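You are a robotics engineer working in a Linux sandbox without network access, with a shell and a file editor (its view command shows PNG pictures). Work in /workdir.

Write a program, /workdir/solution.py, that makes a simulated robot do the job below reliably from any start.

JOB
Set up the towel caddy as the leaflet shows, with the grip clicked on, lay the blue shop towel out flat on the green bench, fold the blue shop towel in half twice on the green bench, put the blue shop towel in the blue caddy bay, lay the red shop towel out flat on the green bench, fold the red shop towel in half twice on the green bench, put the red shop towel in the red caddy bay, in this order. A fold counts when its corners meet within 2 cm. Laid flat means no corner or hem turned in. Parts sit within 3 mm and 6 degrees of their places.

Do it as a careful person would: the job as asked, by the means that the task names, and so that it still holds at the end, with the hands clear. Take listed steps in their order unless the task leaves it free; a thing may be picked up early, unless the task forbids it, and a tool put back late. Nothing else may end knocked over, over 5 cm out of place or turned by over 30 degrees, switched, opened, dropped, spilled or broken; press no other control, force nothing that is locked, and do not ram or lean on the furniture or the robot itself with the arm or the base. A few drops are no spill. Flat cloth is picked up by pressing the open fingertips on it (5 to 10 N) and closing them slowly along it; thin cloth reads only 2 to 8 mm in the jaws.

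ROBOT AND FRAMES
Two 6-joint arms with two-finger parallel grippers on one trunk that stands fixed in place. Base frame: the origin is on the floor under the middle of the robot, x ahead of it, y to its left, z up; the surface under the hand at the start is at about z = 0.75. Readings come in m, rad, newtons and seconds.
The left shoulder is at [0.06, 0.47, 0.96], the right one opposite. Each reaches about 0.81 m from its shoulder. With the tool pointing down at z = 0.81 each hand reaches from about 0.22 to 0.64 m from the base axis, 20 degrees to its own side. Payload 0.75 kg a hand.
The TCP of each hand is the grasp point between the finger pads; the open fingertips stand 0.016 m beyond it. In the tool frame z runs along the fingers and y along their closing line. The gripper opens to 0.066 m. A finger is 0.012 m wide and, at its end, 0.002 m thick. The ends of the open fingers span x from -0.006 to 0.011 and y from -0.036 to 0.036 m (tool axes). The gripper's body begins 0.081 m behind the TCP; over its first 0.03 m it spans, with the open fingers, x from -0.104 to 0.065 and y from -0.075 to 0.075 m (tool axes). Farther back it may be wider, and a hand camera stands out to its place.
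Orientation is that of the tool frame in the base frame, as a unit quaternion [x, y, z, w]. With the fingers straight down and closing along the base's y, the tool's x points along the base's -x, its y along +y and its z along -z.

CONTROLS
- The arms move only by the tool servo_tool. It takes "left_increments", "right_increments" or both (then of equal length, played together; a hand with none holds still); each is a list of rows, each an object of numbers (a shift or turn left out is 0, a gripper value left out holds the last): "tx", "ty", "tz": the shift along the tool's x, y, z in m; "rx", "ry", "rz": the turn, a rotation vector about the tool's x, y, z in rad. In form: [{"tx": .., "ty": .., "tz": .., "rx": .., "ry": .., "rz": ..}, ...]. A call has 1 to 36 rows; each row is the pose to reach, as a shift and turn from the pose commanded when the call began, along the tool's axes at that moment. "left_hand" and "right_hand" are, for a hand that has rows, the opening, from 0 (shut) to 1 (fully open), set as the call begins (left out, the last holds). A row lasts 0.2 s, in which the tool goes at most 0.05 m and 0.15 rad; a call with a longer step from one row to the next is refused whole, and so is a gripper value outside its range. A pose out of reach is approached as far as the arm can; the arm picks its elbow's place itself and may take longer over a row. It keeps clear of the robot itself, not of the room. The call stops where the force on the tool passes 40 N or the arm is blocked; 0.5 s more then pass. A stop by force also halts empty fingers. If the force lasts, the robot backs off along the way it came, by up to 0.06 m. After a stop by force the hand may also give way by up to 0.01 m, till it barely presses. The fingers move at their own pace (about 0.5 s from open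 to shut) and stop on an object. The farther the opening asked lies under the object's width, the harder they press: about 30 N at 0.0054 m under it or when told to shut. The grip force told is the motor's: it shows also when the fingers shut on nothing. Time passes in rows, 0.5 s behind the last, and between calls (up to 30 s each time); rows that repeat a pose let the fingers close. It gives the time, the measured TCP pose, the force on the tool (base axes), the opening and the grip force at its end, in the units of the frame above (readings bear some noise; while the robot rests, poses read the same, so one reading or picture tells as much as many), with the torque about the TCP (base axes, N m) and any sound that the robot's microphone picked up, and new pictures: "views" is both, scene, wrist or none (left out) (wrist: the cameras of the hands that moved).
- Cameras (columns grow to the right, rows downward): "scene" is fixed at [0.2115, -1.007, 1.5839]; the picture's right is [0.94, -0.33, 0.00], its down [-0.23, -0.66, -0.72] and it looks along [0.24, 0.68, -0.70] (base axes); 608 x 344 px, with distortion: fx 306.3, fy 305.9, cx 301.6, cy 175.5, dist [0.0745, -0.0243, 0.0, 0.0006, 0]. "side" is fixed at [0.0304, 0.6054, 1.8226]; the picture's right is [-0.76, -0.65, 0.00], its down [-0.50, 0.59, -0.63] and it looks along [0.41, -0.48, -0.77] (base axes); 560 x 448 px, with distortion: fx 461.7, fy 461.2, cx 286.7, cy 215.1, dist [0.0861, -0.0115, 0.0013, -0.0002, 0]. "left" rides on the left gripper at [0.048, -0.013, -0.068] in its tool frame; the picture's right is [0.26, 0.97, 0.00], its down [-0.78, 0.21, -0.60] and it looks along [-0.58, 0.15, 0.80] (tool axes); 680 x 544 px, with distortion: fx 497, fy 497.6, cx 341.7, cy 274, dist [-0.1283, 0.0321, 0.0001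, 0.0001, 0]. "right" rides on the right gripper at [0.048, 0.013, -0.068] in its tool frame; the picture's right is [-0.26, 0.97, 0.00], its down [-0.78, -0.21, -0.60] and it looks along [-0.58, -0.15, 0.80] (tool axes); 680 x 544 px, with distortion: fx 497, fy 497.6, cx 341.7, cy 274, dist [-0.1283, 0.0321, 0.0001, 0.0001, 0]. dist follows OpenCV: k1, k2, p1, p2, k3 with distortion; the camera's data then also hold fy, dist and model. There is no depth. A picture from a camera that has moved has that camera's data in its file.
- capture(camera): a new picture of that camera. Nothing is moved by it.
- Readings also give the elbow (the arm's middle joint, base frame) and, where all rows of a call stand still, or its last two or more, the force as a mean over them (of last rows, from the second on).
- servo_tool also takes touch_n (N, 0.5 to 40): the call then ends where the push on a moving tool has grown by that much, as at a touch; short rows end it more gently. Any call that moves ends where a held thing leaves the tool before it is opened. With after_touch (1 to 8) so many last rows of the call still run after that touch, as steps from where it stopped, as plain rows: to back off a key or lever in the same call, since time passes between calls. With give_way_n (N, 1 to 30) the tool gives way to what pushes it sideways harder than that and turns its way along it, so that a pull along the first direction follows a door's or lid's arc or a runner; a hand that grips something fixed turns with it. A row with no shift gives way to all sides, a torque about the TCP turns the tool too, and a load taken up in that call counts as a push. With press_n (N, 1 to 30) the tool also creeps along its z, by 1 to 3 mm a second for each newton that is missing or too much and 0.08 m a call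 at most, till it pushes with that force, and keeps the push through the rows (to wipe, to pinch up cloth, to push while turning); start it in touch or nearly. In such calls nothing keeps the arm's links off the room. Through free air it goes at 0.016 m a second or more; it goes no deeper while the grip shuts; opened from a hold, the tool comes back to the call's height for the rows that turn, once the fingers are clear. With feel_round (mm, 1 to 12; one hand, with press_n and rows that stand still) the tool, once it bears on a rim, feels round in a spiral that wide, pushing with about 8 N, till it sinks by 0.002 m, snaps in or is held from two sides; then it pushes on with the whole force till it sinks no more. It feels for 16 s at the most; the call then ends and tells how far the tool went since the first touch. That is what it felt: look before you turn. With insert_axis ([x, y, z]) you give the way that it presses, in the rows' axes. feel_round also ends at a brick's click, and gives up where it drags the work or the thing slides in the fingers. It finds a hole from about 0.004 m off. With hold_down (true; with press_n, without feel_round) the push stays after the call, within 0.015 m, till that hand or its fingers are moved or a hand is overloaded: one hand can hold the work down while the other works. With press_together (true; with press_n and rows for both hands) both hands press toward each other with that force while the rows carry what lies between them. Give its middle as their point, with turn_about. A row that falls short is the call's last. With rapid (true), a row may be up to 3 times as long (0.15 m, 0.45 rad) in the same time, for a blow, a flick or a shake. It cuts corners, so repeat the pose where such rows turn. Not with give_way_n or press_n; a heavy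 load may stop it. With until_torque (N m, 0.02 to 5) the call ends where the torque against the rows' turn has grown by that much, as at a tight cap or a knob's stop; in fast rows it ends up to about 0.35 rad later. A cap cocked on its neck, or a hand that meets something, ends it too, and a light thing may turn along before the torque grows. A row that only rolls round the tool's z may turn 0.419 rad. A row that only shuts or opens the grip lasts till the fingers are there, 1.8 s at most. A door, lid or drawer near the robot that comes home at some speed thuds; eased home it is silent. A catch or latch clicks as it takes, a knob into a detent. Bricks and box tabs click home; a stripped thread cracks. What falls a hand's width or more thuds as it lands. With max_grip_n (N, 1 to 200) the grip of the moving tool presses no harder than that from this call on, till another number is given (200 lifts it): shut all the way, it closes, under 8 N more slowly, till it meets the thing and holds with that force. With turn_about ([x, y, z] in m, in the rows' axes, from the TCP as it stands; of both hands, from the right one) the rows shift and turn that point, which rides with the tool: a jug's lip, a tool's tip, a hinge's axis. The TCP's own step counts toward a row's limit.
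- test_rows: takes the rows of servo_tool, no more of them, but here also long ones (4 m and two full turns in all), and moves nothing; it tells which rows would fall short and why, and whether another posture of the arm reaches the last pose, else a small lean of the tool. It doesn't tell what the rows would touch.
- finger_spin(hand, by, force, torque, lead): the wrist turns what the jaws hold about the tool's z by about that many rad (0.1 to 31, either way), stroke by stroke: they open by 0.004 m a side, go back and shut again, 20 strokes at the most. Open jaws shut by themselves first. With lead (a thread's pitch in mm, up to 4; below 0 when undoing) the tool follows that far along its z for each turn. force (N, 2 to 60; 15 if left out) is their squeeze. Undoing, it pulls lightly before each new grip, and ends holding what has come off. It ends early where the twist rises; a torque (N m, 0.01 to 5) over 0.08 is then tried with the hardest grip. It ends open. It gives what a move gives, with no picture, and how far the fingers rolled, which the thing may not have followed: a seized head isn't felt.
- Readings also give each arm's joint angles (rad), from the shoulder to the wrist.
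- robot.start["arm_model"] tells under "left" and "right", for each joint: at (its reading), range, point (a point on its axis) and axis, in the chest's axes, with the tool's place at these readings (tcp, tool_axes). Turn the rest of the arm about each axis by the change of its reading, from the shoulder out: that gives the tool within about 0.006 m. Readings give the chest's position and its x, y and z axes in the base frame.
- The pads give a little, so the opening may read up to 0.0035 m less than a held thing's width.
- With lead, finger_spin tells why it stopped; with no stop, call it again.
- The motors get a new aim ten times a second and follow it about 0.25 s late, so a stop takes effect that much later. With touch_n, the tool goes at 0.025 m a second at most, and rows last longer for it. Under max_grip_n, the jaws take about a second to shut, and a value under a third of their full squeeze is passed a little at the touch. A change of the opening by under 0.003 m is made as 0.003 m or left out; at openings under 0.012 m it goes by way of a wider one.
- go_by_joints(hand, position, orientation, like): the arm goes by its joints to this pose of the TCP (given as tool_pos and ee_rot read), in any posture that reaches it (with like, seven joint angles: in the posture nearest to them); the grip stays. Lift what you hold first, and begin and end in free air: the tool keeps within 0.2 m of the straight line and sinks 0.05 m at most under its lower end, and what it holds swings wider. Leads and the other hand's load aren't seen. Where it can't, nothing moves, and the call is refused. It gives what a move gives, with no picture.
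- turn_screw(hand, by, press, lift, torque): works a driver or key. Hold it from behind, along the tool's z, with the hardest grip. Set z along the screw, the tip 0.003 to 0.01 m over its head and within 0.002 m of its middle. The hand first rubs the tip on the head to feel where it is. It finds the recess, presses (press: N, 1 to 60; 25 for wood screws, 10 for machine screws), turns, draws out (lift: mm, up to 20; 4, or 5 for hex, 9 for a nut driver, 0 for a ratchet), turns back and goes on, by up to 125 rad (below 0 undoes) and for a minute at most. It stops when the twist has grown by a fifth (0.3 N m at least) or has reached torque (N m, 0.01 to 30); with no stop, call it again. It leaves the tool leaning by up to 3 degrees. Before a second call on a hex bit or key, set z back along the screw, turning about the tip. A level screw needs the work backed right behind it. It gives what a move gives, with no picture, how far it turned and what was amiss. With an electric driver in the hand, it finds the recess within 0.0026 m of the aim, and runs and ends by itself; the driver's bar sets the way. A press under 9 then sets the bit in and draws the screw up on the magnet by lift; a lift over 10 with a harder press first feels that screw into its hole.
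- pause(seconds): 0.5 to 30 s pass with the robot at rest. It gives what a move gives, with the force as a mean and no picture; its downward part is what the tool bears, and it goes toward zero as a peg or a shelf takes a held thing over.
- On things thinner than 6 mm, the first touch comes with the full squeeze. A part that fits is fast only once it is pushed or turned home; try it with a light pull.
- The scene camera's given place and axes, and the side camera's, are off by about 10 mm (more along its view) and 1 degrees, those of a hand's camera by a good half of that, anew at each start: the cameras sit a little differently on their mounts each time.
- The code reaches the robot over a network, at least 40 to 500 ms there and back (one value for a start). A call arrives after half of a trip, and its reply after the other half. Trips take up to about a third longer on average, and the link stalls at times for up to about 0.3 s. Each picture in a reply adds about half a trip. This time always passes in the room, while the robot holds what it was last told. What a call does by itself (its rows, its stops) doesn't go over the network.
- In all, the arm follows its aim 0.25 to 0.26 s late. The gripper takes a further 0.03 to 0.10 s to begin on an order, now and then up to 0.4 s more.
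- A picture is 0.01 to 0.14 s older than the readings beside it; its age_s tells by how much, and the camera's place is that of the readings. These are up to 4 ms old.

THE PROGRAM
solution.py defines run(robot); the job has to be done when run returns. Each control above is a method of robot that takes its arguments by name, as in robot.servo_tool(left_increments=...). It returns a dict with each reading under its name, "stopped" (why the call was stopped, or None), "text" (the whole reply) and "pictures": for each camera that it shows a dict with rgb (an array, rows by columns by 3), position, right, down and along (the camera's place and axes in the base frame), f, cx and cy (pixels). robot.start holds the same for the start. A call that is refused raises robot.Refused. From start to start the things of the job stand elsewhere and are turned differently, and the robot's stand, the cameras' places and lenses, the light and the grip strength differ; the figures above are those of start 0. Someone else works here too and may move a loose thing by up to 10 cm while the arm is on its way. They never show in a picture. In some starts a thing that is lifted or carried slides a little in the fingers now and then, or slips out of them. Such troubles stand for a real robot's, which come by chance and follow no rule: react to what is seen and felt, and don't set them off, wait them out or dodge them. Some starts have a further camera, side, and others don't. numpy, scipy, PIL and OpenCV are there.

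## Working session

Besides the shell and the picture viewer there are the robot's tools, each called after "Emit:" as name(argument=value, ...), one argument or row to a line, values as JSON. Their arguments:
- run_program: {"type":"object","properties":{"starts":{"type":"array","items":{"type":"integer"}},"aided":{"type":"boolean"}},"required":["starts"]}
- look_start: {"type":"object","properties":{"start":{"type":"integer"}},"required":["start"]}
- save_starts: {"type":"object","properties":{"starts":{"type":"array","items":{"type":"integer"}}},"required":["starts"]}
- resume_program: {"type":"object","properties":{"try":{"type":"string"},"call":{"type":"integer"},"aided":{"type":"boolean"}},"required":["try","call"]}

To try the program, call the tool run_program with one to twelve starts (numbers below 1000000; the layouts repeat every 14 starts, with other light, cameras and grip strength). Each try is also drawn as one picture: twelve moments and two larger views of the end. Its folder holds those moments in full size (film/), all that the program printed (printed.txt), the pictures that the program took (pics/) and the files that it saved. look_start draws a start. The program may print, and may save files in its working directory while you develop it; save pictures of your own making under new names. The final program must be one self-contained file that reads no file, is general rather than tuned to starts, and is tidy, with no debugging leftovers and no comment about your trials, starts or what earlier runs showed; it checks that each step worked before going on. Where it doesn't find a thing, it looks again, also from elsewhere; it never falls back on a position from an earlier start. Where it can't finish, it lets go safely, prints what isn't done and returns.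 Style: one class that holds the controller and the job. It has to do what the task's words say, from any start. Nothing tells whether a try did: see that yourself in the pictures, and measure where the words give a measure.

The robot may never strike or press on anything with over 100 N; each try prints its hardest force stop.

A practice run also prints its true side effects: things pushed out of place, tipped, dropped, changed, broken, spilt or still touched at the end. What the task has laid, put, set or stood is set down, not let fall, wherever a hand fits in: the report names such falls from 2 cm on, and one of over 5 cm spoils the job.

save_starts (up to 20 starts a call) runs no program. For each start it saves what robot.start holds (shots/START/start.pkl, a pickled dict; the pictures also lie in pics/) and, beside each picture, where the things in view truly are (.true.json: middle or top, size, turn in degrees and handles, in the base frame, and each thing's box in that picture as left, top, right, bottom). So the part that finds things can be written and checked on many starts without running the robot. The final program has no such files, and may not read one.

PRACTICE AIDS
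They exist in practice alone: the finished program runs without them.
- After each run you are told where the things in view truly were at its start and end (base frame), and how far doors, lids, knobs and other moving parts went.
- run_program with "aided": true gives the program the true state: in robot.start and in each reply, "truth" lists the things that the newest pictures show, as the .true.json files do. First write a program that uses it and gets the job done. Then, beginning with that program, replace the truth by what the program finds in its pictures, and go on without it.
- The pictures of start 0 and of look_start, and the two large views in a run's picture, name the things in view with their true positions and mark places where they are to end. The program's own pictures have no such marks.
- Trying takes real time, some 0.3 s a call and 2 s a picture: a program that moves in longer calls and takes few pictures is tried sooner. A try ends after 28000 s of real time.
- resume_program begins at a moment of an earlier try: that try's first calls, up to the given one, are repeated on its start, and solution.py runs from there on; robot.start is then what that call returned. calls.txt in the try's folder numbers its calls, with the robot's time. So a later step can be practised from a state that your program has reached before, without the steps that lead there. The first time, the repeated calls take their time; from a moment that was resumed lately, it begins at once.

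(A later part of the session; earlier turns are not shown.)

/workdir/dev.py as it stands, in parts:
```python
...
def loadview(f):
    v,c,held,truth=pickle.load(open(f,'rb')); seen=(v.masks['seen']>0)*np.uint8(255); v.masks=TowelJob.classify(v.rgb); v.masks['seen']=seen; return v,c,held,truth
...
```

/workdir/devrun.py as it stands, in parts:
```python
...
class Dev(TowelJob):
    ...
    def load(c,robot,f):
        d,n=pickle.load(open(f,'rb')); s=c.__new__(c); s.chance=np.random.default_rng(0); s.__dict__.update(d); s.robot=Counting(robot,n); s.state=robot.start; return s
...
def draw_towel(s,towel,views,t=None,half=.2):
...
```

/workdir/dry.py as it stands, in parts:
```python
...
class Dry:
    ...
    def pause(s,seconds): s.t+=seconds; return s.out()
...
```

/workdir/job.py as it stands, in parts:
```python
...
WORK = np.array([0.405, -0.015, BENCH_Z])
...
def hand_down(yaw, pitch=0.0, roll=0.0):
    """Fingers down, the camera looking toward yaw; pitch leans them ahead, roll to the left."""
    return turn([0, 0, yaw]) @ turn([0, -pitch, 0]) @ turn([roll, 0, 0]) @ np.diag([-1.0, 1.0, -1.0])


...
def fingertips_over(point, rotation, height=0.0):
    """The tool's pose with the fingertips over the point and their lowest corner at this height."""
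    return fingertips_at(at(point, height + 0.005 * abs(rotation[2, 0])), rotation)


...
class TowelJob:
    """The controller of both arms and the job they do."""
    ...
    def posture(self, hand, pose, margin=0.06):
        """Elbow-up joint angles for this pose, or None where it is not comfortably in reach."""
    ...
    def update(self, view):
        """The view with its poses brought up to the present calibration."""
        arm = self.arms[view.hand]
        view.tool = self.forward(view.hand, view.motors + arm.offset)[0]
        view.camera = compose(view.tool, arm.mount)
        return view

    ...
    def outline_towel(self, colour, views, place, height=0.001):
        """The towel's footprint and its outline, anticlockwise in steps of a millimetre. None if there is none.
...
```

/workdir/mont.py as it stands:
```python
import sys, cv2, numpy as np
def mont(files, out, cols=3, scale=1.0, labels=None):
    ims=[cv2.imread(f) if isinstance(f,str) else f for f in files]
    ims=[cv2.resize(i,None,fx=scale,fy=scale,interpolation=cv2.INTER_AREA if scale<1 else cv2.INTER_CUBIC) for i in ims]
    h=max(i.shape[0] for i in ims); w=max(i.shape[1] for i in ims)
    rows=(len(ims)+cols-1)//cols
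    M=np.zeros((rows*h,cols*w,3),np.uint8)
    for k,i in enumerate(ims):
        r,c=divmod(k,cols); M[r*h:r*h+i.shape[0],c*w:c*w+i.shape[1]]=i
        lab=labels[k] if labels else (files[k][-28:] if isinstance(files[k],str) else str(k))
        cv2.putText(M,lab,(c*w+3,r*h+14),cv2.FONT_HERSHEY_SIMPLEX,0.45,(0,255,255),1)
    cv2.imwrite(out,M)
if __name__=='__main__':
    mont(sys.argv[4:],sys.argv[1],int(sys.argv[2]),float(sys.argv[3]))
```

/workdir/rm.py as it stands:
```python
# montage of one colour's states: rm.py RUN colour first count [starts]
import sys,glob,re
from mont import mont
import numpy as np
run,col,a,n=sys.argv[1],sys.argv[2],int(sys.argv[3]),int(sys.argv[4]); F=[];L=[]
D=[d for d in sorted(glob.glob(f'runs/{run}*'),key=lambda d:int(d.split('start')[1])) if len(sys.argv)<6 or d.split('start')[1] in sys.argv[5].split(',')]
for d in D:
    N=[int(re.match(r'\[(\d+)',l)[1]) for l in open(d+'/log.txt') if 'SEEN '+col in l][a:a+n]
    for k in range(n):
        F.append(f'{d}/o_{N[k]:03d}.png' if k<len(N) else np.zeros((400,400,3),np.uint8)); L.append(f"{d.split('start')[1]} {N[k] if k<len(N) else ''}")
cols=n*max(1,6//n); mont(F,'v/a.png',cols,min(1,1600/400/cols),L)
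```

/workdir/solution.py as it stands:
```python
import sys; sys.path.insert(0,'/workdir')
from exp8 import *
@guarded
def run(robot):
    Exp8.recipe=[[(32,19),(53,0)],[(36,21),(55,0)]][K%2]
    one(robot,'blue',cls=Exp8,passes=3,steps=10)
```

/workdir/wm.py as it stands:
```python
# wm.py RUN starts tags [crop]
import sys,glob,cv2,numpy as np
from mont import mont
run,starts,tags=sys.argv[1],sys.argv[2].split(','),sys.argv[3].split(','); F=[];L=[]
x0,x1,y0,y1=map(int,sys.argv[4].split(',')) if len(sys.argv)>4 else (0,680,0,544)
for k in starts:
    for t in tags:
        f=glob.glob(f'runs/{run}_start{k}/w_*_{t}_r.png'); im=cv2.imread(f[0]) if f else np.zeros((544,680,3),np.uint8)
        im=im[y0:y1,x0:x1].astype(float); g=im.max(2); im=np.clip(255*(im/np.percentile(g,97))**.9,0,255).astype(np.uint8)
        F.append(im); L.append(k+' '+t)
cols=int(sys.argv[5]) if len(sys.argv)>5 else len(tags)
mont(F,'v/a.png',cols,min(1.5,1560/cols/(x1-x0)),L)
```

View /workdir/v/b.png

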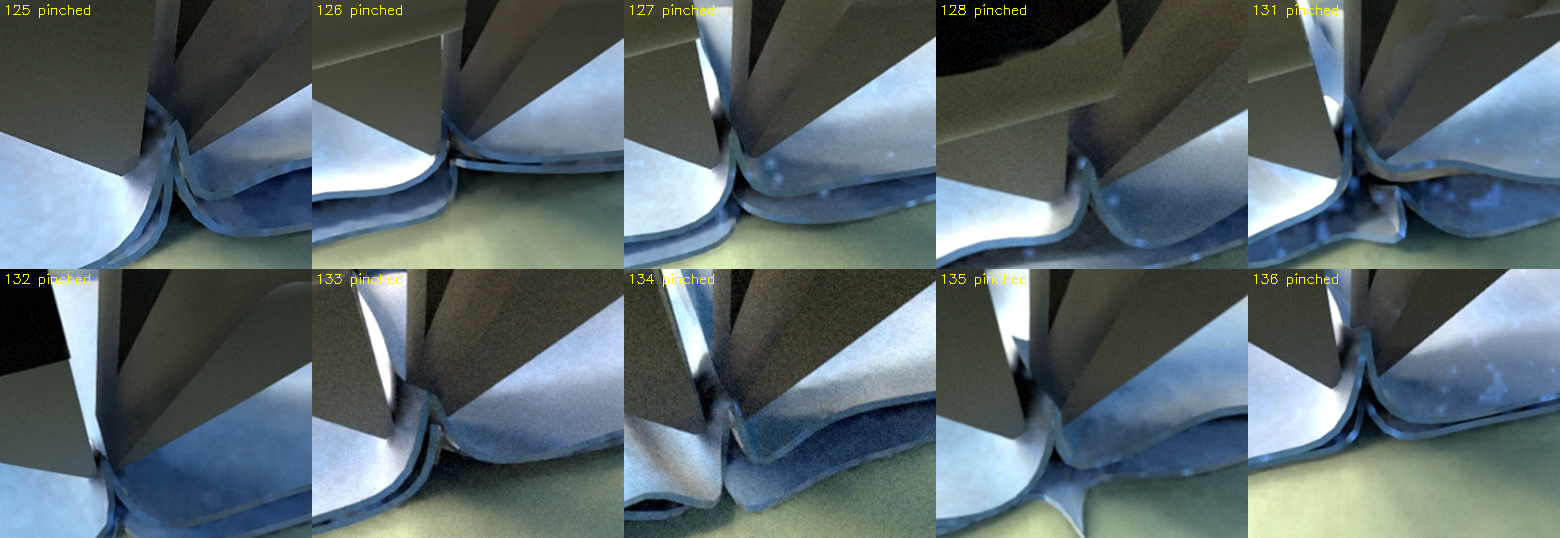

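View /workdir/v/a.png

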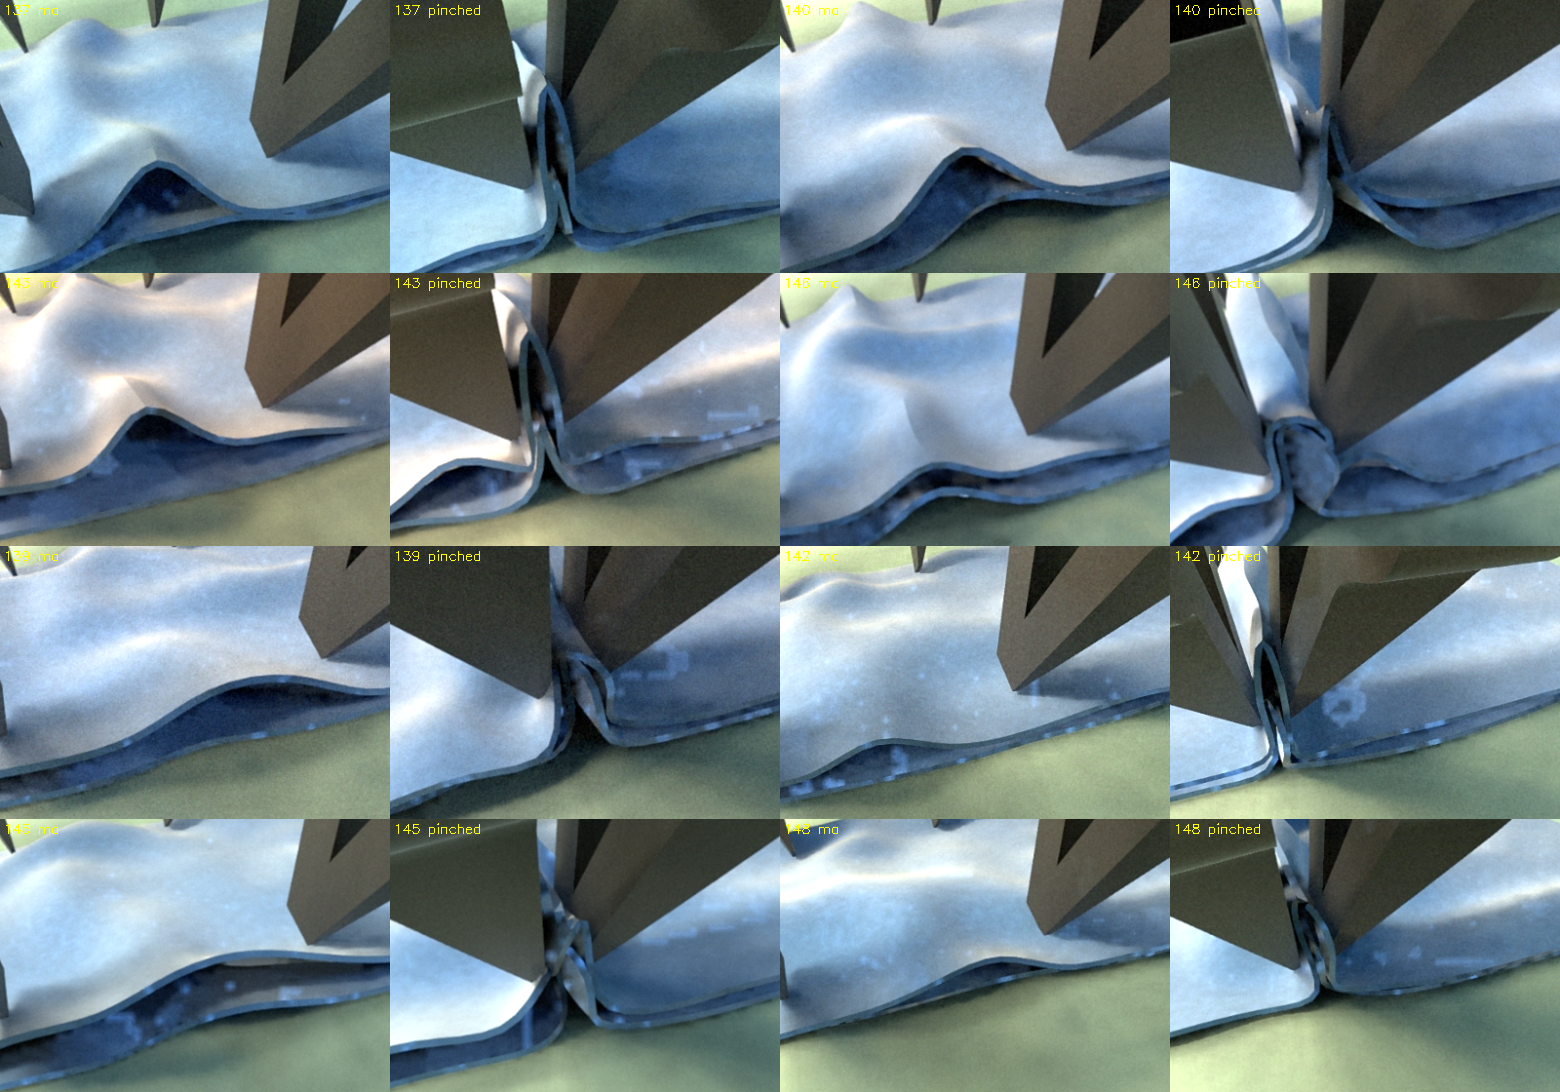

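```bash
cd /workdir && cat > t41.py <<'E'
import sys,glob,re,numpy as np
f=lambda a:str(np.round(a).astype(int).tolist()).replace(' ','')
def arr(l,tag): return np.array(eval('[['+l.split(tag)[1].split('[[',1)[1].lstrip('[').split(']]')[0]+']]'),float)
for d in sorted(glob.glob(f'runs/{sys.argv[1]}*')):
    L=open(d+'/log.txt').read().split('\n')
    for i,l in enumerate(L):
        if 'TRUE seeded' in l:
            A=arr([x for x in L[:i] if 'SEEN' in x][-1],'TRUE'); P=arr(l,'seeded')
            o=np.argsort(-A[:,0]); BO,LI=sorted(o[:2],key=lambda k:-A[k,2]); TO,UI=sorted(o[2:],key=lambda k:-A[k,2]); K=[BO,LI,UI,TO]
            sp=eval([x for x in L[:i] if 'spans' in x][-1].split(' ',6)[-1])
            print(d[14:],'seed dx',f((P-A)[K,0]),'dy',f((P-A)[K,1]),'hem y-grip',f(A[K,1]-sp[1]),[x.split(']',1)[1][:60] for x in L[i-4:i] if 'closed' in x or 'pressed' in x])
E
python3 t41.py 069; python3 wm.py 069 149,150,151,152,153,154,155,156,157,158,159,160 seed 230,530,220,440 4
```

```text
149 seed dx [-9,-9,9,10] dy [2,2,-1,-2] hem y-grip [-18,-20,-27,-25] [' pressed [[3.3, -6.3], [5.5, 0.0651]]', ' closed [[3.4, -4.9], [5.5, 2.4]]']
150 seed dx [-6,-5,9,9] dy [0,1,-1,-1] hem y-grip [-8,-11,-26,-25] [' pressed [[5.9, 1.5], [5.0, -1.5]]', ' closed [[5.7, 2.9], [5.1, -0.0454]]']
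151 seed dx [-7,-7,11,11] dy [4,4,-3,-2] hem y-grip [-13,-16,-25,-27] [' pressed [[3.5, -0.0412], [5.2, 0.58]]', ' closed [[3.5, -0.83], [5.2, 0.174]]']
152 seed dx [-7,-5,12,11] dy [-2,1,-3,-3] hem y-grip [-6,-15,-27,-26] [' pressed [[4.1, 0.104], [5.6, 3.5]]', ' closed [[4.1, 0.0944], [6.3, 8.2]]']
153 seed dx [-8,-6,12,11] dy [1,1,-3,-3] hem y-grip [-11,-8,-25,-26] [' pressed [[3.0, -0.593], [5.0, -4.1]]', ' closed [[3.2, 1.1], [5.3, -3.8]]']
154 seed dx [-10,-7,11,9] dy [-1,2,-5,-3] hem y-grip [-7,-12,-26,-26] [' pressed [[3.3, -4.4], [5.2, -1.5]]', ' closed [[3.6, -3.3], [5.1, -0.0718]]']
155 seed dx [-9,-8,12,12] dy [1,2,-5,-6] hem y-grip [-3,-6,-23,-21] [' pressed [[2.8, 3.4], [5.2, 4.3]]', ' closed [[2.8, 5.2], [5.3, 5.7]]']
156 seed dx [-5,-5,11,12] dy [3,4,-3,-3] hem y-grip [-13,-14,-27,-27] [' pressed [[4.1, -1.7], [5.4, 0.223]]', ' closed [[4.5, -3.0], [5.4, -0.0281]]']
157 seed dx [-7,-7,18,18] dy [2,2,-5,-5] hem y-grip [5,3,-47,-46] [' pressed [[2.9, -2.9], [5.6, -1.4]]', ' closed [[2.9, -4.6], [5.6, -1.4]]']
158 seed dx [-4,-2,8,8] dy [8,7,-3,-4] hem y-grip [14,-17,-16,-15] [' pressed [[3.4, -3.1], [5.2, -8.6]]', ' closed [[3.4, -2.0], [5.1, -12.0]]']
159 seed dx [-5,-5,11,13] dy [2,3,-3,-5] hem y-grip [-9,-14,-27,-24] [' pressed [[3.2, -5.8], [5.8, -6.1]]', ' closed [[3.8, -6.7], [6.4, -7.1]]']
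160 seed dx [-7,-7,10,10] dy [0,1,-1,-2] hem y-grip [-9,-12,-28,-28] [' pressed [[3.5, 0.455], [5.6, 2.4]]', ' closed [[4.0, 1.4], [5.7, -0.477]]']
```

View /workdir/v/a.png

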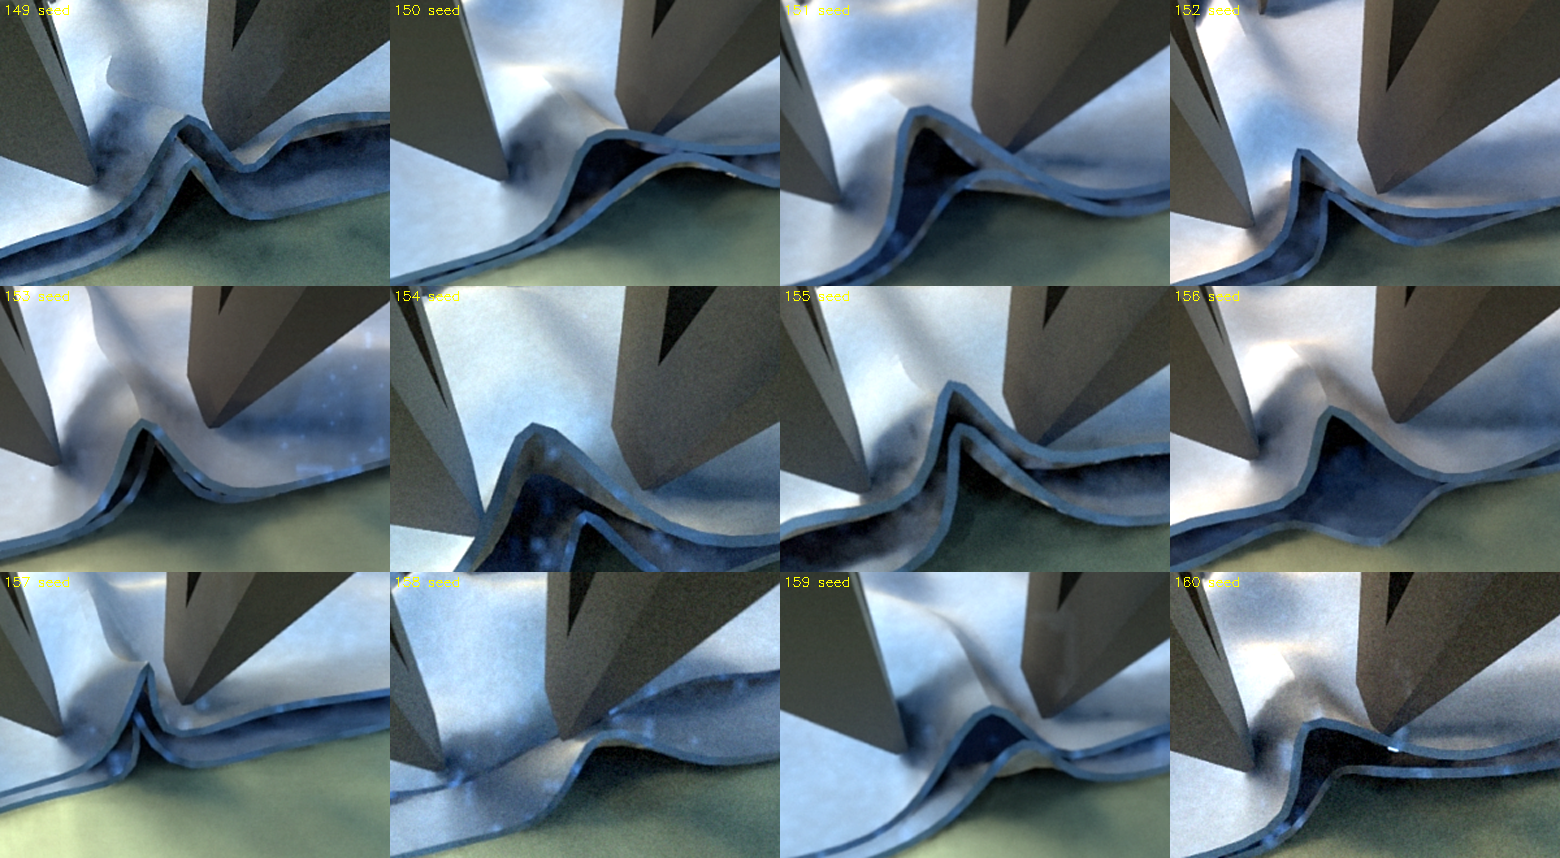

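```bash
cd /workdir && grep -h "saved" runs/069_start152/log.txt runs/069_start153/log.txt; ls -la --time-style=full-iso runs/069_start152/solution.py runs/069_start152/pics/003_right.png runs/069_start152/pics/040_left.png; grep -h "saved" runs/062_start9[26]/log.txt | cut -c1-60; cat > t42.py <<'E'
import time,pickle,glob
from devrun import *
from dev import loadview
d,n=pickle.load(open('runs/069_start152/blue_234.pkl','rb')); s=TowelJob.__new__(TowelJob); s.__dict__.update(d)
F=[x for x in sorted(glob.glob('runs/069_start152/views/*.pkl')) if int(x[-7:-4])<=234][-3:]
t=time.process_time(); V=[loadview(x)[0] for x in F]; print('views',time.process_time()-t)
t=time.process_time(); T=s.outline_towel('blue',V,WORK); print('outline',time.process_time()-t)
t=time.process_time(); draw_towel(s,T,V,None); print('draw',time.process_time()-t)
t=time.process_time(); [s.posture('left',fingertips_over(WORK,hand_down(-1.5,.5))) for _ in range(100)]; print('posture x100',time.process_time()-t)
E
python3 t42.py; sed -n 1,199p src/p3_vision.py
```

```text
[45 90s] saved blue_45 call 45 05:07:19
[99 173s] saved blue_99 call 99 05:09:30
[189 312s] saved blue_189 call 189 05:12:06
[216 358s] saved blue_216 call 216 05:13:26
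[234 389s] saved blue_234 call 234 05:13:59
[282 452s] saved blue_282 call 282 05:16:01
[45 93s] saved blue_45 call 45 05:07:20
[96 180s] saved blue_96 call 96 05:09:33
[182 323s] saved blue_182 call 182 05:12:18
[209 372s] saved blue_209 call 209 05:13:44
[227 404s] saved blue_227 call 227 05:14:19
[273 475s] saved blue_273 call 273 05:16:45
-rw-r--r-- 1 agent agent 462019 1970-01-01 00:00:00.000000000 +0000 runs/069_start152/pics/003_right.png
-rw-r--r-- 1 agent agent 405713 1970-01-01 00:00:00.000000000 +0000 runs/069_start152/pics/040_left.png
-rw-r--r-- 1 agent agent    192 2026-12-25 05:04:15.901295492 +0000 runs/069_start152/solution.py
[33 55s] saved cal call 33 02:18:44
[59 93s] saved divider call 59 02:19:48
[87 131s] saved grip call 87 02:20:46
[119 177s] saved red_clip call 119 02:21:51
[151 221s] saved blue_clip call 151 02:22:55
[164 243s] saved blue_164 call 164 02:23:23
[218 321s] saved blue_218 call 218 02:26:06
[303 444s] saved blue_303 call 303 02:29:11
[330 483s] saved blue_330 call 330 02:30:51
[348 511s] saved blue_348 call 348 02:31:42
[375 556s] saved blue_375 call 375 02:33:56
[394 585s] saved blue_394 call 394 02:34:55
[432 640s] saved red_432 call 432 02:36:58
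[533 792s] saved red_533 call 533 02:41:14
[597 886s] saved red_597 call 597 02:43:57
[624 928s] saved red_624 call 624 02:45:38
[642 957s] saved red_642 call 642 02:46:26
[669 1002s] saved red_669 call 669 02:48:15
[688 1027s] saved red_688 call 688 02:49:03
[33 62s] saved cal call 33 02:18:17
[59 104s] saved divider call 59 02:19:25
[88 147s] saved grip call 88 02:20:36
[120 199s] saved red_clip call 120 02:21:46
[152 249s] saved blue_clip call 152 02:22:53
[165 273s] saved blue_165 call 165 02:23:26
[216 360s] saved blue_216 call 216 02:26:25
[286 473s] saved blue_286 call 286 02:29:26
[313 520s] saved blue_313 call 313 02:31:28
[331 553s] saved blue_331 call 331 02:32:31
[358 604s] saved blue_358 call 358 02:35:33
[377 637s] saved blue_377 call 377 02:36:49
[415 698s] saved red_415 call 415 02:38:57
[497 839s] saved red_497 call 497 02:43:27
[583 982s] saved red_583 call 583 02:47:01
[610 1030s] saved red_610 call 610 02:48:50
[628 1063s] saved red_628 call 628 02:49:45
[655 1115s] saved red_655 call 655 02:52:08
[674 1144s] saved red_674 call 674 02:53:11
views 0.10157922799999997
outline 0.648217919
draw 0.1537825479999999
posture x100 0.18219629999999998
    # ---------------------------------------------------------------------- vision

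    @staticmethod
    def read_camera(picture):
        axes = np.array([picture["right"], picture["down"], picture["along"]]).T
        return np.array(picture["position"]), Rotation.from_matrix(axes).as_matrix()

    @staticmethod
    def white_balance(rgb):
        """Channel gains that give the bench its standard colour and brightness."""
        a, b, light = chroma(rgb, 2)
        bench = (light > 55) & (a > -0.34) & (a < 0.12) & (b > -0.45) & (b < -0.06) & (a + b < -0.22)
        if bench.sum() < 3000:
            return np.ones(3, np.float32)
        gains = np.exp([-0.13 - np.median(a[bench]), 0, -0.25 - np.median(b[bench])])
        return (gains * 120 / np.median(rgb[..., 1][bench])).astype(np.float32)

    @staticmethod
    def classify(rgb):
        """A mask for each kind of colour, and for what may lie beside each colour of part."""
        a, b, light = chroma(rgb)
        lit = light > 30
        masks = dict(red=(a > 0.55) & (a + b > 0.2) & lit, blue=(b > 0.06) & (a < -0.08) & (b - a > 0.2) & (b > -0.35 * a) & lit,
                     wood=(a > 0.1) & (b < -0.33) & (a + b < 0) & lit, light=light > 70,
                     dark=(light < 62) & (np.abs(a - 0.02) < 0.22) & (np.abs(b + 0.1) < 0.24),
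                     green=(a < 0) & (a + b < -0.18) & (b < 0.1) & (light > 18))
        masks["brown"] = (a > 0.33) & (a + b < 0) & ~masks["red"]
        masks["grey"] = ((np.abs(a - 0.03) < 0.17) & (b > -0.36) & (b < 0.14) & (a + b > -0.25) & (light < 125)
                         | (light < 46) & (np.abs(a) < 0.3))
        masks.update({"not " + part.colour: ~masks[part.colour] & ~masks["dark"] for part in PARTS})
        return {kind: mask * np.uint8(255) for kind, mask in masks.items()}

    def make_view(self, hand, picture):
        """A hand camera's picture with its calibrated pose and its colour masks."""
        arm = self.arms[hand]
        tool = compose(arm.base, compose(self.read_camera(picture), invert(arm.read_mount)))
        motors = self.inverse(hand, tool, self.joints(hand) - arm.offset)[0]
        rgb = picture["rgb"] * arm.gains
        lens = np.array([[picture["f"], 0, picture["cx"]], [0, picture.get("fy", picture["f"]), picture["cy"]],
                         [0, 0, 1]])
        dist = np.array(picture.get("dist", [0.0] * 5))
        masks = self.classify(rgb)
        masks["seen"] = 255 - self.finger_shadow(lens, dist, arm.mount, self.width(hand), rgb.shape[:2])
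        return self.update(SimpleNamespace(hand=hand, motors=motors, width=self.width(hand), lens=lens, dist=dist,
                                           rgb=np.clip(cv2.GaussianBlur(rgb, (0, 0), 0.6) + 0.5, 0, 255).astype(np.uint8),
                                           masks=masks))

    @staticmethod
    def finger_shadow(lens, dist, mount, width, shape):
        """The pixels that the hand's own fingers hide."""
        mask = np.zeros(shape, np.uint8)
        for side in (-1, 1):
            outline = [(x, side * (width / 2 + y), z) for z, xs, ys in (
                (0.017, (-0.002, 0.0095), (-0.001, 0.003)), (-0.03, (-0.019, 0.019), (-0.001, 0.024)),
                (-0.055, (-0.028, 0.022), (-0.001, 0.034))) for x in xs for y in ys]
            edges = np.concatenate([np.linspace(a, b, 6) for a, b in itertools.combinations(outline, 2)])
            pixels = project(SimpleNamespace(lens=lens, dist=dist), mount, edges)
            cv2.fillConvexPoly(mask, cv2.convexHull(np.clip(pixels, -3000, 3000).astype(np.int32)), 255)
        return mask

    def look(self, hand):
        return self.make_view(hand, self.robot.capture(camera=hand)["pictures"][hand])

    def vantage(self, hand, target, distance, slant):
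        """A reachable pose whose camera looks at the target, or None.

        slant is the camera's wished offset from above the target, as a share of its height.
        """
        arm = self.arms[hand]
        wished, easy = -unit([*slant, 1]), unit(target - at((0.34, 0.6 * arm.points[1][1]), 0.3))
        for share in np.linspace(0, 1, 11):
            along, options = unit(wished + share * (easy - wished)), []
            for spin in np.arange(-3, 3.1, 0.3):
                right = unit(np.cross(heading(spin), along))
                rotation = np.array([right, np.cross(along, right), along]).T
                pose = compose((target - distance * along, rotation), invert(arm.mount))
                q = self.posture(hand, pose, 0.15) if self.clear_of_room(pose) and pose[0][0] > 0.2 else None
                if q is not None and abs(q[5]) < 2.6 and abs(q[3]) < 1.3:
                    options.append((abs(q[3]) + 0.3 * abs(q[5]), pose))
            if options:
                return min(options, key=lambda option: option[0])[1]
        return None

    @staticmethod
    def clear_of_room(pose):
        """Whether the gripper's body and camera keep off the bench, the leaflet and the side table."""
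        x, y, z = np.vstack([body_of(pose), fingertips_of(pose)]).T
        return not ((z[:8] < BENCH_Z + 0.012).any() or (x > 0.8).any() or (y < -0.63).any()
                    or ((x > 0.64 + 0.45 * (z - BENCH_Z)) & (y < -0.15) & (z < 1.04)).any())

    @staticmethod
    def trace(view, camera, line, reach):
        """Seeks a model edge across its projection. Returns its points, their pixels and normals."""
        pixels = project(view, camera, line.points)
        tangent = unit(project(view, camera, line.points + 1e-3 * line.tangent) - pixels)
        normal = tangent[:, ::-1] * [-1, 1]
        normal *= np.sign(((project(view, camera, line.points + 1e-3 * line.outward) - pixels)
                           * normal).sum(1))[:, None]
        steps = np.arange(-reach - 5, reach + 5.1, 0.5)
        across = pixels[:, None] + normal[:, None] * steps[:, None]
        count, rows = len(steps) - 20, np.arange(len(pixels))
        inside, outside = (sample(view.masks[kind], across) for kind in (line.inside, line.outside))
        colour = sample(view.rgb, across)
        contrast = np.linalg.norm(colour[:, 12:12 + count] - colour[:, 8:8 + count], axis=2)
        fits = np.minimum(np.mean([inside[:, k:k + count] for k in range(1, 7)], 0),
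                          np.mean([outside[:, k:k + count] for k in range(14, 20)], 0)) > 0.75
        if line.inside == line.outside:
            fits &= contrast > 6
        best = np.argmax(fits * contrast * (1 - 0.5 * np.abs(steps[10:-10]) / reach), 1)
        found = fits[rows, best] & ((line.points - camera[0]) @ camera[1][:, 2] > 0.03)
        window = colour[rows[:, None], best[:, None] + np.arange(4, 17)]
        window = window - window[:, :2].mean(1, keepdims=True)
        change = window[:, -2:].mean(1, keepdims=True)
        share = np.clip((window * change).sum(2) / ((change * change).sum(2) + 1e-6), 0, 1)
        shift = steps[best + 10] + (6.5 - share.sum(1)) / 2
        return line.points[found], (pixels + normal * shift[:, None])[found], normal[found]

    def fit_model(self, view, thing, model, reaches, spread):
        """Fits a thing's world pose to the edges in a view.

        model gives the edges seen from a point in the thing's frame; spread says how far each of the
        six freedoms (in the thing's frame) may differ from the guess.
        """
        prior = np.diag(1 / np.square(spread))
        step, camera = np.zeros(6), compose(invert(thing), view.camera)

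        def seen_from(step):
            return compose(invert((step[:3], turn(step[3:]))), camera)

        for reach in reaches:
            traced = [self.trace(view, seen_from(step), line, reach) for line in model(seen_from(step)[0])]
            points, pixels, normals = map(np.concatenate, zip(*traced))
            if len(points) < 10:
                return None

            def misses(step):
                return ((project(view, seen_from(step), points) - pixels) * normals).sum(1)

            for scale in np.maximum(reach / np.array([2, 4, 8, 8]), 0.6):
                miss = misses(step)
                slopes = np.array([misses(step + 1e-5 * axis) - miss for axis in np.eye(6)]).T / 1e-5
                weighted = slopes.T / (1 + (miss / scale) ** 2) / max(scale, 1) ** 2
                step = step - np.linalg.solve(weighted @ slopes + prior, weighted @ miss + prior @ step)
        camera, good = seen_from(step), np.abs(misses(step)) < 1.2
        slopes = np.array([((project(view, nudge(camera, 1e-5 * axis), points) - project(view, camera, points))
                            * normals).sum(1)[good] for axis in np.eye(6)]) / 1e-5
        return SimpleNamespace(pose=compose(thing, (step[:3], turn(step[3:]))), camera=camera, view=view,
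                               support=int(good.sum()), traced=len(points), information=slopes @ slopes.T)

    @staticmethod
    def caddy_edges(eye):
        """The floor labels and the caddy's outline against the bench."""
        lines = []
        for colour, middle in LABELS.items():
            for side in (-1, 1):
                u, v = middle + side * 0.025, side * 0.055
                lines.append(edge((u, -0.055, 0.0067), (u, 0.055, 0.0067), (side, 0, 0), colour, "wood"))
                lines.append(edge((middle - 0.025, v, 0.0067), (middle + 0.025, v, 0.0067), (0, side, 0),
                                  colour, "wood", 0.003))
        for side in (-1, 1):
            v, z = side * CADDY_V, RIM * (side * eye[1] < CADDY_V)
            lines.append(edge((-CADDY_U, v, z), (CADDY_U, v, z), (0, side, 1 if z else -1), "wood", "green", 0.006))
            for end in (-1, 1):
                u, z = end * CADDY_U, RIM * (end * eye[0] < CADDY_U)
                lines.append(edge((u, side * 0.035, z), (u, v, z), (end, 0, 1 if z else -1), "wood", "green"))
        return lines

    @staticmethod
    def part_edges(part, eye, any_colour=False):
        """The part's silhouette, seen from a point in its frame."""
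        ring = np.array([(0, v, z) for v, z in part.outline] + [(0, -v, z) for v, z in part.outline[::-1]])
        normals = unit(np.cross(np.roll(ring, -1, 0) - ring, [1, 0, 0]))
        facing = ((eye - ring) * normals).sum(1) > 0
        half, corners, lines = np.array([part.thick / 2, 0, 0]), [], []
        for k, (start, end) in enumerate(zip(ring, np.roll(ring, -1, 0))):
            corners += [(start + side * half, end + side * half, normals[k] + [side, 0, 0]) for side in (-1, 1)
                        if facing[k] != (side * eye[0] > half[0])]
            if facing[k] != facing[k - 1]:
                corners.append((start - half, start + half, normals[k] + normals[k - 1]))
        for start, end, outward in corners:
            along = unit(end - start)
            grazing = unit(np.cross(along, start - eye))
            shift = part.rounded * (grazing * np.sign(grazing @ outward) - outward)
            lines.append(edge(start + shift + part.rounded * along, end + shift - part.rounded * along, outward,
                              *(("seen", "seen") if any_colour else (part.colour, "not " + part.colour)), 0.002))
        return lines

    @staticmethod
    def finger_edges(width):
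        """The outline of the fingers' ends, in the tool frame."""
        lines = []
        for side in (-1, 1):
            front, back = (np.array([x, side * (width / 2 - 0.0002), 0.0154]) for x in (-0.0011, 0.0088))
            heel = back + [0, side * 0.0018, 0]
            lines += [edge(front, back + [0, side * 0.0002, 0.0003], (0, 0, 1), "dark", "light", 0.0008),
                      edge(front, front + [-0.0126, side * 0.0035, -0.035], (-1, 0, 0), "dark", "light", 0.002),
                      edge(heel, heel + [0.004, side * 0.0087, -0.02], (0.3, side * 0.3, 1), "dark", "light", 0.0015)]
        return lines
```

```bash
cd /workdir && cat > solution.py <<'E'
import time
def run(robot):
    print(time.strftime('%H:%M:%S')); robot.pause(seconds=10); time.sleep(8); print(time.strftime('%H:%M:%S'))
E
```

```text
(no output)
```

Emit:
run_program(
  starts=[0],
  aided=true,
)

```text
start 0: the program ran to its end; ended at 11 s after 1 calls; force stops 0; side effects: none; picture: runs/070_start0/film.png
truly, at the start (base frame, m): towel caddy middle [0.417, -0.388, 0.772], turned -86.0 degrees; caddy divider middle [0.607, -0.374, 0.792], turned -86.0 degrees; blue name clip middle [0.28, -0.398, 0.776], turned -86.0 degrees; red name clip middle [0.375, -0.391, 0.776], turned -86.0 degrees; divider grip middle [0.467, -0.384, 0.769], turned -86.0 degrees; blue shop towel middle [0.297, 0.231, 0.768], its own corners [[0.32, 0.31, 0.751], [0.263, 0.245, 0.751], [0.245, 0.111, 0.751], [0.38, 0.222, 0.751]], 24% lying open; green bench top [0.52, -0.05, 0.75], turned -90.0 degrees; blue caddy bay top [0.318, -0.395, 0.756], turned -86.0 degrees; red shop towel middle [0.499, 0.257, 0.767], its own corners [[0.396, 0.22, 0.752], [0.456, 0.223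, 0.751], [0.594, 0.3, 0.751], [0.478, 0.359, 0.751]], 28% lying open; red caddy bay top [0.511, -0.381, 0.756], turned -86.0 degrees
truly, at the end (base frame, m): towel caddy middle [0.417, -0.388, 0.772], turned -86.0 degrees; caddy divider middle [0.607, -0.374, 0.792], turned -86.0 degrees; blue name clip middle [0.28, -0.398, 0.776], turned -86.0 degrees; red name clip middle [0.375, -0.391, 0.776], turned -86.0 degrees; divider grip middle [0.467, -0.384, 0.769], turned -86.0 degrees; blue shop towel middle [0.297, 0.231, 0.768], its own corners [[0.32, 0.31, 0.751], [0.263, 0.245, 0.751], [0.245, 0.111, 0.751], [0.38, 0.222, 0.751]], 24% lying open; green bench top [0.52, -0.05, 0.75], turned -90.0 degrees; blue caddy bay top [0.318, -0.395, 0.756], turned -86.0 degrees; red shop towel middle [0.499, 0.257, 0.767], its own corners [[0.396, 0.22, 0.752], [0.456, 0.223, 0.751], [0.594, 0.3, 0.751], [0.478, 0.359, 0.751]], 28% lying open; red caddy bay top [0.511, -0.381, 0.756], turned -86.0 degrees
05:27:32
05:27:48
```

Emit:
run_program(
  starts=[4],
  aided=true,
)

```text
start 4: the program ran to its end; ended at 11 s after 1 calls; force stops 0; side effects: none; picture: runs/071_start4/film.png
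truly, at the start (base frame, m): towel caddy middle [0.429, -0.403, 0.772], turned -94.0 degrees; caddy divider middle [0.618, -0.418, 0.792], turned -94.0 degrees; blue name clip middle [0.291, -0.393, 0.776], turned -94.0 degrees; red name clip middle [0.387, -0.4, 0.776], turned -94.0 degrees; divider grip middle [0.479, -0.407, 0.769], turned -94.0 degrees; blue shop towel middle [0.296, 0.231, 0.768], its own corners [[0.32, 0.31, 0.751], [0.263, 0.245, 0.751], [0.245, 0.111, 0.751], [0.38, 0.222, 0.751]], 24% lying open; green bench top [0.52, -0.05, 0.75], turned -90.0 degrees; blue caddy bay top [0.329, -0.396, 0.756], turned -94.0 degrees; red shop towel middle [0.499, 0.257, 0.767], its own corners [[0.396, 0.221, 0.752], [0.456, 0.223, 0.751], [0.594, 0.3, 0.751], [0.478, 0.359, 0.751]], 28% lying open; red caddy bay top [0.523, -0.41, 0.756], turned -94.0 degrees
truly, at the end (base frame, m): towel caddy middle [0.429, -0.403, 0.772], turned -94.0 degrees; caddy divider middle [0.618, -0.418, 0.792], turned -94.0 degrees; blue name clip middle [0.291, -0.393, 0.776], turned -94.0 degrees; red name clip middle [0.387, -0.4, 0.776], turned -94.0 degrees; divider grip middle [0.479, -0.407, 0.769], turned -94.0 degrees; blue shop towel middle [0.296, 0.231, 0.768], its own corners [[0.32, 0.31, 0.751], [0.263, 0.245, 0.751], [0.245, 0.111, 0.751], [0.38, 0.222, 0.751]], 24% lying open; green bench top [0.52, -0.05, 0.75], turned -90.0 degrees; blue caddy bay top [0.329, -0.396, 0.756], turned -94.0 degrees; red shop towel middle [0.499, 0.257, 0.767], its own corners [[0.396, 0.221, 0.752], [0.456, 0.223, 0.751], [0.594, 0.3, 0.751], [0.478, 0.359, 0.751]], 28% lying open; red caddy bay top [0.523, -0.41, 0.756], turned -94.0 degrees
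05:28:22
05:28:37
```

```bash
cd /workdir; grep -v "unmoved\|saved\|taut" runs/069_start158/log.txt | sed -n 8,60p | cut -c1-230; python3 rm.py 069 blue 0 12 158
```

```text
[63 112s] pairs [[1.1, [0.449, 0.0544], [0.431, -0.116]], [3.4, [0.449, 0.0544], [0.476, -0.0722]]]
[71] TEXT ['stopped in row 1 (right hand): the force on the tool passed its limit at 40 N (the readings are from after the stop); the commanded pose is now the measured one']
[72 125s] pinched [[[0.77, -3.0, 1.1], 0.0015, 0.5], [[0.659, -0.307, 0.956], 0.0015, 0.35]]
[86 141s] hanging 126.0 [0.0015, 0.0015]
[99 164s] SEEN blue area 0.916 sides [275, 252, 266, 271] curl [4, 11, -6, 7] bend [5, 6, 4, 3] TRUE [[[294, 144, 2], [295, -118, 1], [554, -143, 12], [560, 123, 7]], 0.92, 0.768, 'maxd', 387]
[99 164s] STATE blue 0
[99 164s] skew -9.2
[99 164s] smooth [0.2, 0.35]
[112 181s] swept [[[-0.146, 1.2, 1.6], 0.0642], [[1.2, 1.9, 1.9], 0.0642]]
[121 196s] SEEN blue area 0.911 sides [272, 255, 267, 267] curl [4, 8, -5, 7] bend [5, 6, 3, 2] TRUE [[[299, 145, 2], [298, -123, 1], [555, -144, 10], [560, 123, 6]], 0.92, 0.767, 'maxd', 386]
[121 196s] smooth [0.35, 0.35]
[134 213s] swept [[[-1.0, -1.3, -0.21], 0.0642], [[0.538, 3.6, 1.9], 0.0639]]
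[143 228s] SEEN blue area 0.938 sides [272, 264, 267, 270] curl [4, 7, -2, 0] bend [5, 5, 1, 2] TRUE [[[298, 145, 2], [297, -124, 2], [561, -143, 6], [566, 128, 3]], 0.94, 0.759, 'maxd', 390]
[143 228s] skew -14.1
[157 245s] sheared 19.1 12.0 8.9
[168 263s] SEEN blue area 0.97 sides [274, 270, 270, 274] curl [3, 3, -2, 0] bend [2, 3, 1, 2] TRUE [[[297, 145, 2], [292, -129, 3], [564, -142, 6], [570, 134, 3]], 0.98, 0.758, 'maxd', 392]
[168 263s] skew -4.0
[179 277s] sheared 9.0 7.5 3.9
[190 295s] SEEN blue area 0.981 sides [275, 273, 273, 276] curl [3, 1, -1, 0] bend [2, 1, 1, 2] TRUE [[[296, 144, 2], [292, -130, 5], [566, -139, 6], [570, 138, 2]], 0.99, 0.758, 'maxd', 391]
[190 295s] skew -0.285
[190 295s] STATE blue 0
[190 295s] spans 138.1 135.3 31.3 [437.6, 118.4, 750.0]
[190 295s] spans 136.2 135.9 29.0 [431.9, -115.4, 750.0]
[198 311s] pinched [[[3.6, -1.3, 0.452], 0.0025, 0.35], [[2.5, 0.0347, 2.1], 0.0034, 0.35]]
[199 311s] TRUE pinched [[305, 143, 2], [310, -133, 5], [552, -137, 6], [550, 141, 2]] 0.88 0.766 maxd 373
[202 314s] TRUE plumb [[440, 136, 9], [408, -133, 27], [428, -130, 24], [456, 145, 41]] 0.09 0.912 maxd 282
[205 318s] TRUE hanging [[503, 119, 7], [497, -149, 22], [522, -146, 27], [536, 130, 44]] 0.11 0.908 maxd 283
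[206 322s] widths [0.0025, 0.0025]
[217 338s] SEEN blue area 0.52 sides [274, 131, 285, 153] curl [1, -1, 0, 12] bend [4, 1, 2, 10] TRUE [[[405, 118, 1], [383, -158, 1], [384, -148, 8], [374, 129, 4]], 0.53, 0.764, 'maxd', 287]
[217 338s] STATE blue 1
[217 338s] spans 137.4 139.1 29.3 [275.4, -14.6, 750.0]
[217 338s] spans 134.1 143.2 31.0 [377.6, -20.2, 750.0]
[222 344s] MISS None {'left': [-2.0, 3.0, -6.0]}
[224 347s] MISS None {'left': [-4.0, 2.0, -5.0]}
[225 348s] slide left 13 -88.5 0.0 -0.0
[235 367s] SEEN blue area 0.509 sides [275, 133, 284, 147] curl [-2, 1, 0, 12] bend [3, 1, 2, 10] TRUE [[[533, -85, 1], [258, -84, 1], [268, -83, 9], [542, -54, 4]], 0.54, 0.764, 'maxd', 286]
[235 367s] STATE blue 1
[235 367s] spans 139.4 137.9 27.4 [396.8, 29.6, 750.0]
[235 367s] spans 134.3 143.2 30.8 [399.1, -68.2, 750.0]
[245 380s] ROCK [[[3.5, 2.3], [4.7, 36.1], [4.3, -29.7], [5.3, 44.4]], [[5.0, -2.8], [6.6, 39.4], [5.4, -27.1], [6.4, 36.3]]] c [-9.5, -16.4]
[245 380s] RECIPE [[32, 19], [53, 0]]
[249 386s] pressed [[3.4, -3.1], [5.2, -8.6]]
[250 387s] closed [[3.4, -2.0], [5.1, -12.0]]
[252 387s] TRUE seeded [[531, -78, 1], [266, -87, 1], [276, -87, 7], [538, -46, 5]] 0.5 0.765 maxd 275
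[257 396s] pressed [[3.6, -3.1], [4.9, -9.3]]
[259 399s] closed [[3.6, -1.8], [5.0, -11.0]]
[259 399s] pinched [[[0.998, -2.1, 1.2], 0.0077, 0.5], [[0.476, 2.7, 2.4], 0.0031, 0.55]]
[260 399s] TRUE pinched [[507, -82, 1], [289, -87, 1], [303, -88, 6], [520, -48, 4]] 0.42 0.777 maxd 234
[264 403s] TRUE plumb [[402, -72, 29], [402, -95, 32], [387, -98, 49], [420, -45, 30]] 0.09 0.916 maxd 65
[268 406s] TRUE hanging [[270, -73, 28], [265, -82, 28], [250, -85, 50], [304, -24, 14]] 0.12 0.905 maxd 89
[270 411s] widths [0.0028, 0.0028]
[281 429s] SEEN blue area 0.269 sides [135, 131, 145, 157] curl [11, 0, 2, 12] bend [19, 1, 2, 3] TRUE [[[416, -67, 1], [406, -84, 1], [421, -86, 9], [416, -30, 1]], 0.28, 0.784, 'maxd', 57]
[281 429s] STATE blue 2
```

View /workdir/v/a.png

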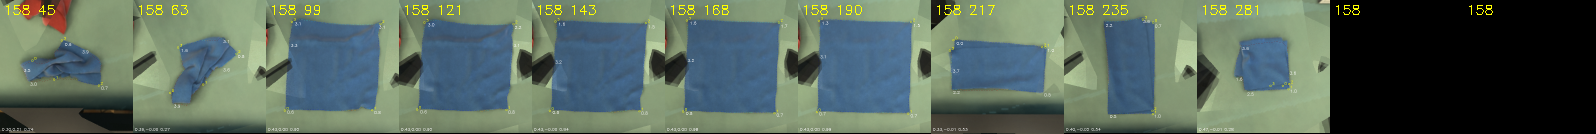

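```bash
cd /workdir && cat > t43.py <<'E'
import sys,glob,re,numpy as np
f=lambda a:str(np.round(a,1).tolist()).replace(' ','')
def arr(l,tag): return np.array(eval('[['+l.split(tag)[1].split('[[',1)[1].lstrip('[').split(']]')[0]+']]'),float)
R={0:[],1:[]}
for run in sys.argv[1:]:
  for d in sorted(glob.glob(f'runs/{run}*')):
    L=open(d+'/log.txt').read().split('\n')
    for i,l in enumerate(L):
        if 'TRUE pinched' in l:
            st=[x for x in L[:i] if 'STATE' in x][-1][-1]
            if st not in '01': continue
            st=int(st)
            try: P=arr([x for x in L[i:i+4] if 'plumb' in x or 'hanging' in x][0],'TRUE')
            except IndexError: continue
            A=arr([x for x in L[:i] if 'SEEN' in x][-1],'TRUE'); sp=[eval(x[x.rindex('['):]) for x in [x for x in L[:i] if 'spans' in x][-2:]]
            g=eval([x for x in L[:i] if 'pinched' in x and 'TRUE' not in x][-1].split('pinched')[1])
            if st==0:
                o=np.argsort(-A[:,1]); row=[]
                for k,pair in enumerate((o[:2],o[2:])):
                    pair=pair[np.argsort(-A[pair,0])]; ax=A[pair[0]]-A[pair[1]]; ax/=np.linalg.norm(ax)
                    row+=[(np.array(sp[k])-A[pair].mean(0)-[0,0,750])@ax,g[k][0][0],P[pair[0],2]-P[pair[1],2]]
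                R[0].append(row)
                if max(abs(row[2]),abs(row[5]))>14: print(d[5:],f(row))
            else:
                o=np.argsort(-A[:,0]); ax=A[o[:2]].mean(0)-A[o[2:]].mean(0); ax/=np.linalg.norm(ax)
                R[1].append([(np.array(sp[1])-A.mean(0)-[0,0,750])@ax,g[1][0][0],g[0][0][0],g[1][0][1]])
for k in R: a=np.array(R[k]); print(k,len(a),'med',f(np.median(a,0)),'sd',f(a.std(0)),'mad',f(1.48*np.median(abs(a-np.median(a,0)),0)))
E
python3 t43.py 062 063 065 066 067 068 069; python3 t43.py 068 069 | tail -2
```

```text
069_start158 [5.1,3.6,32.0,2.3,2.5,-3.0]
0 78 med [2.5,-0.3,3.0,0.9,1.2,0.0] sd [3.1,1.0,3.6,2.8,1.0,1.5] mad [2.6,0.8,1.5,2.7,1.0,1.5]
1 78 med [0.8,2.4,1.6,2.2] sd [3.0,1.0,1.1,0.9] mad [2.7,1.0,1.2,1.1]
0 24 med [2.8,-0.3,3.0,1.3,1.0,0.0] sd [3.5,1.1,5.9,2.9,1.1,1.2] mad [3.2,0.6,1.5,2.2,1.2,1.5]
1 24 med [1.5,2.4,1.6,2.0] sd [2.8,1.1,1.2,0.8] mad [3.0,1.1,1.5,0.9]
```

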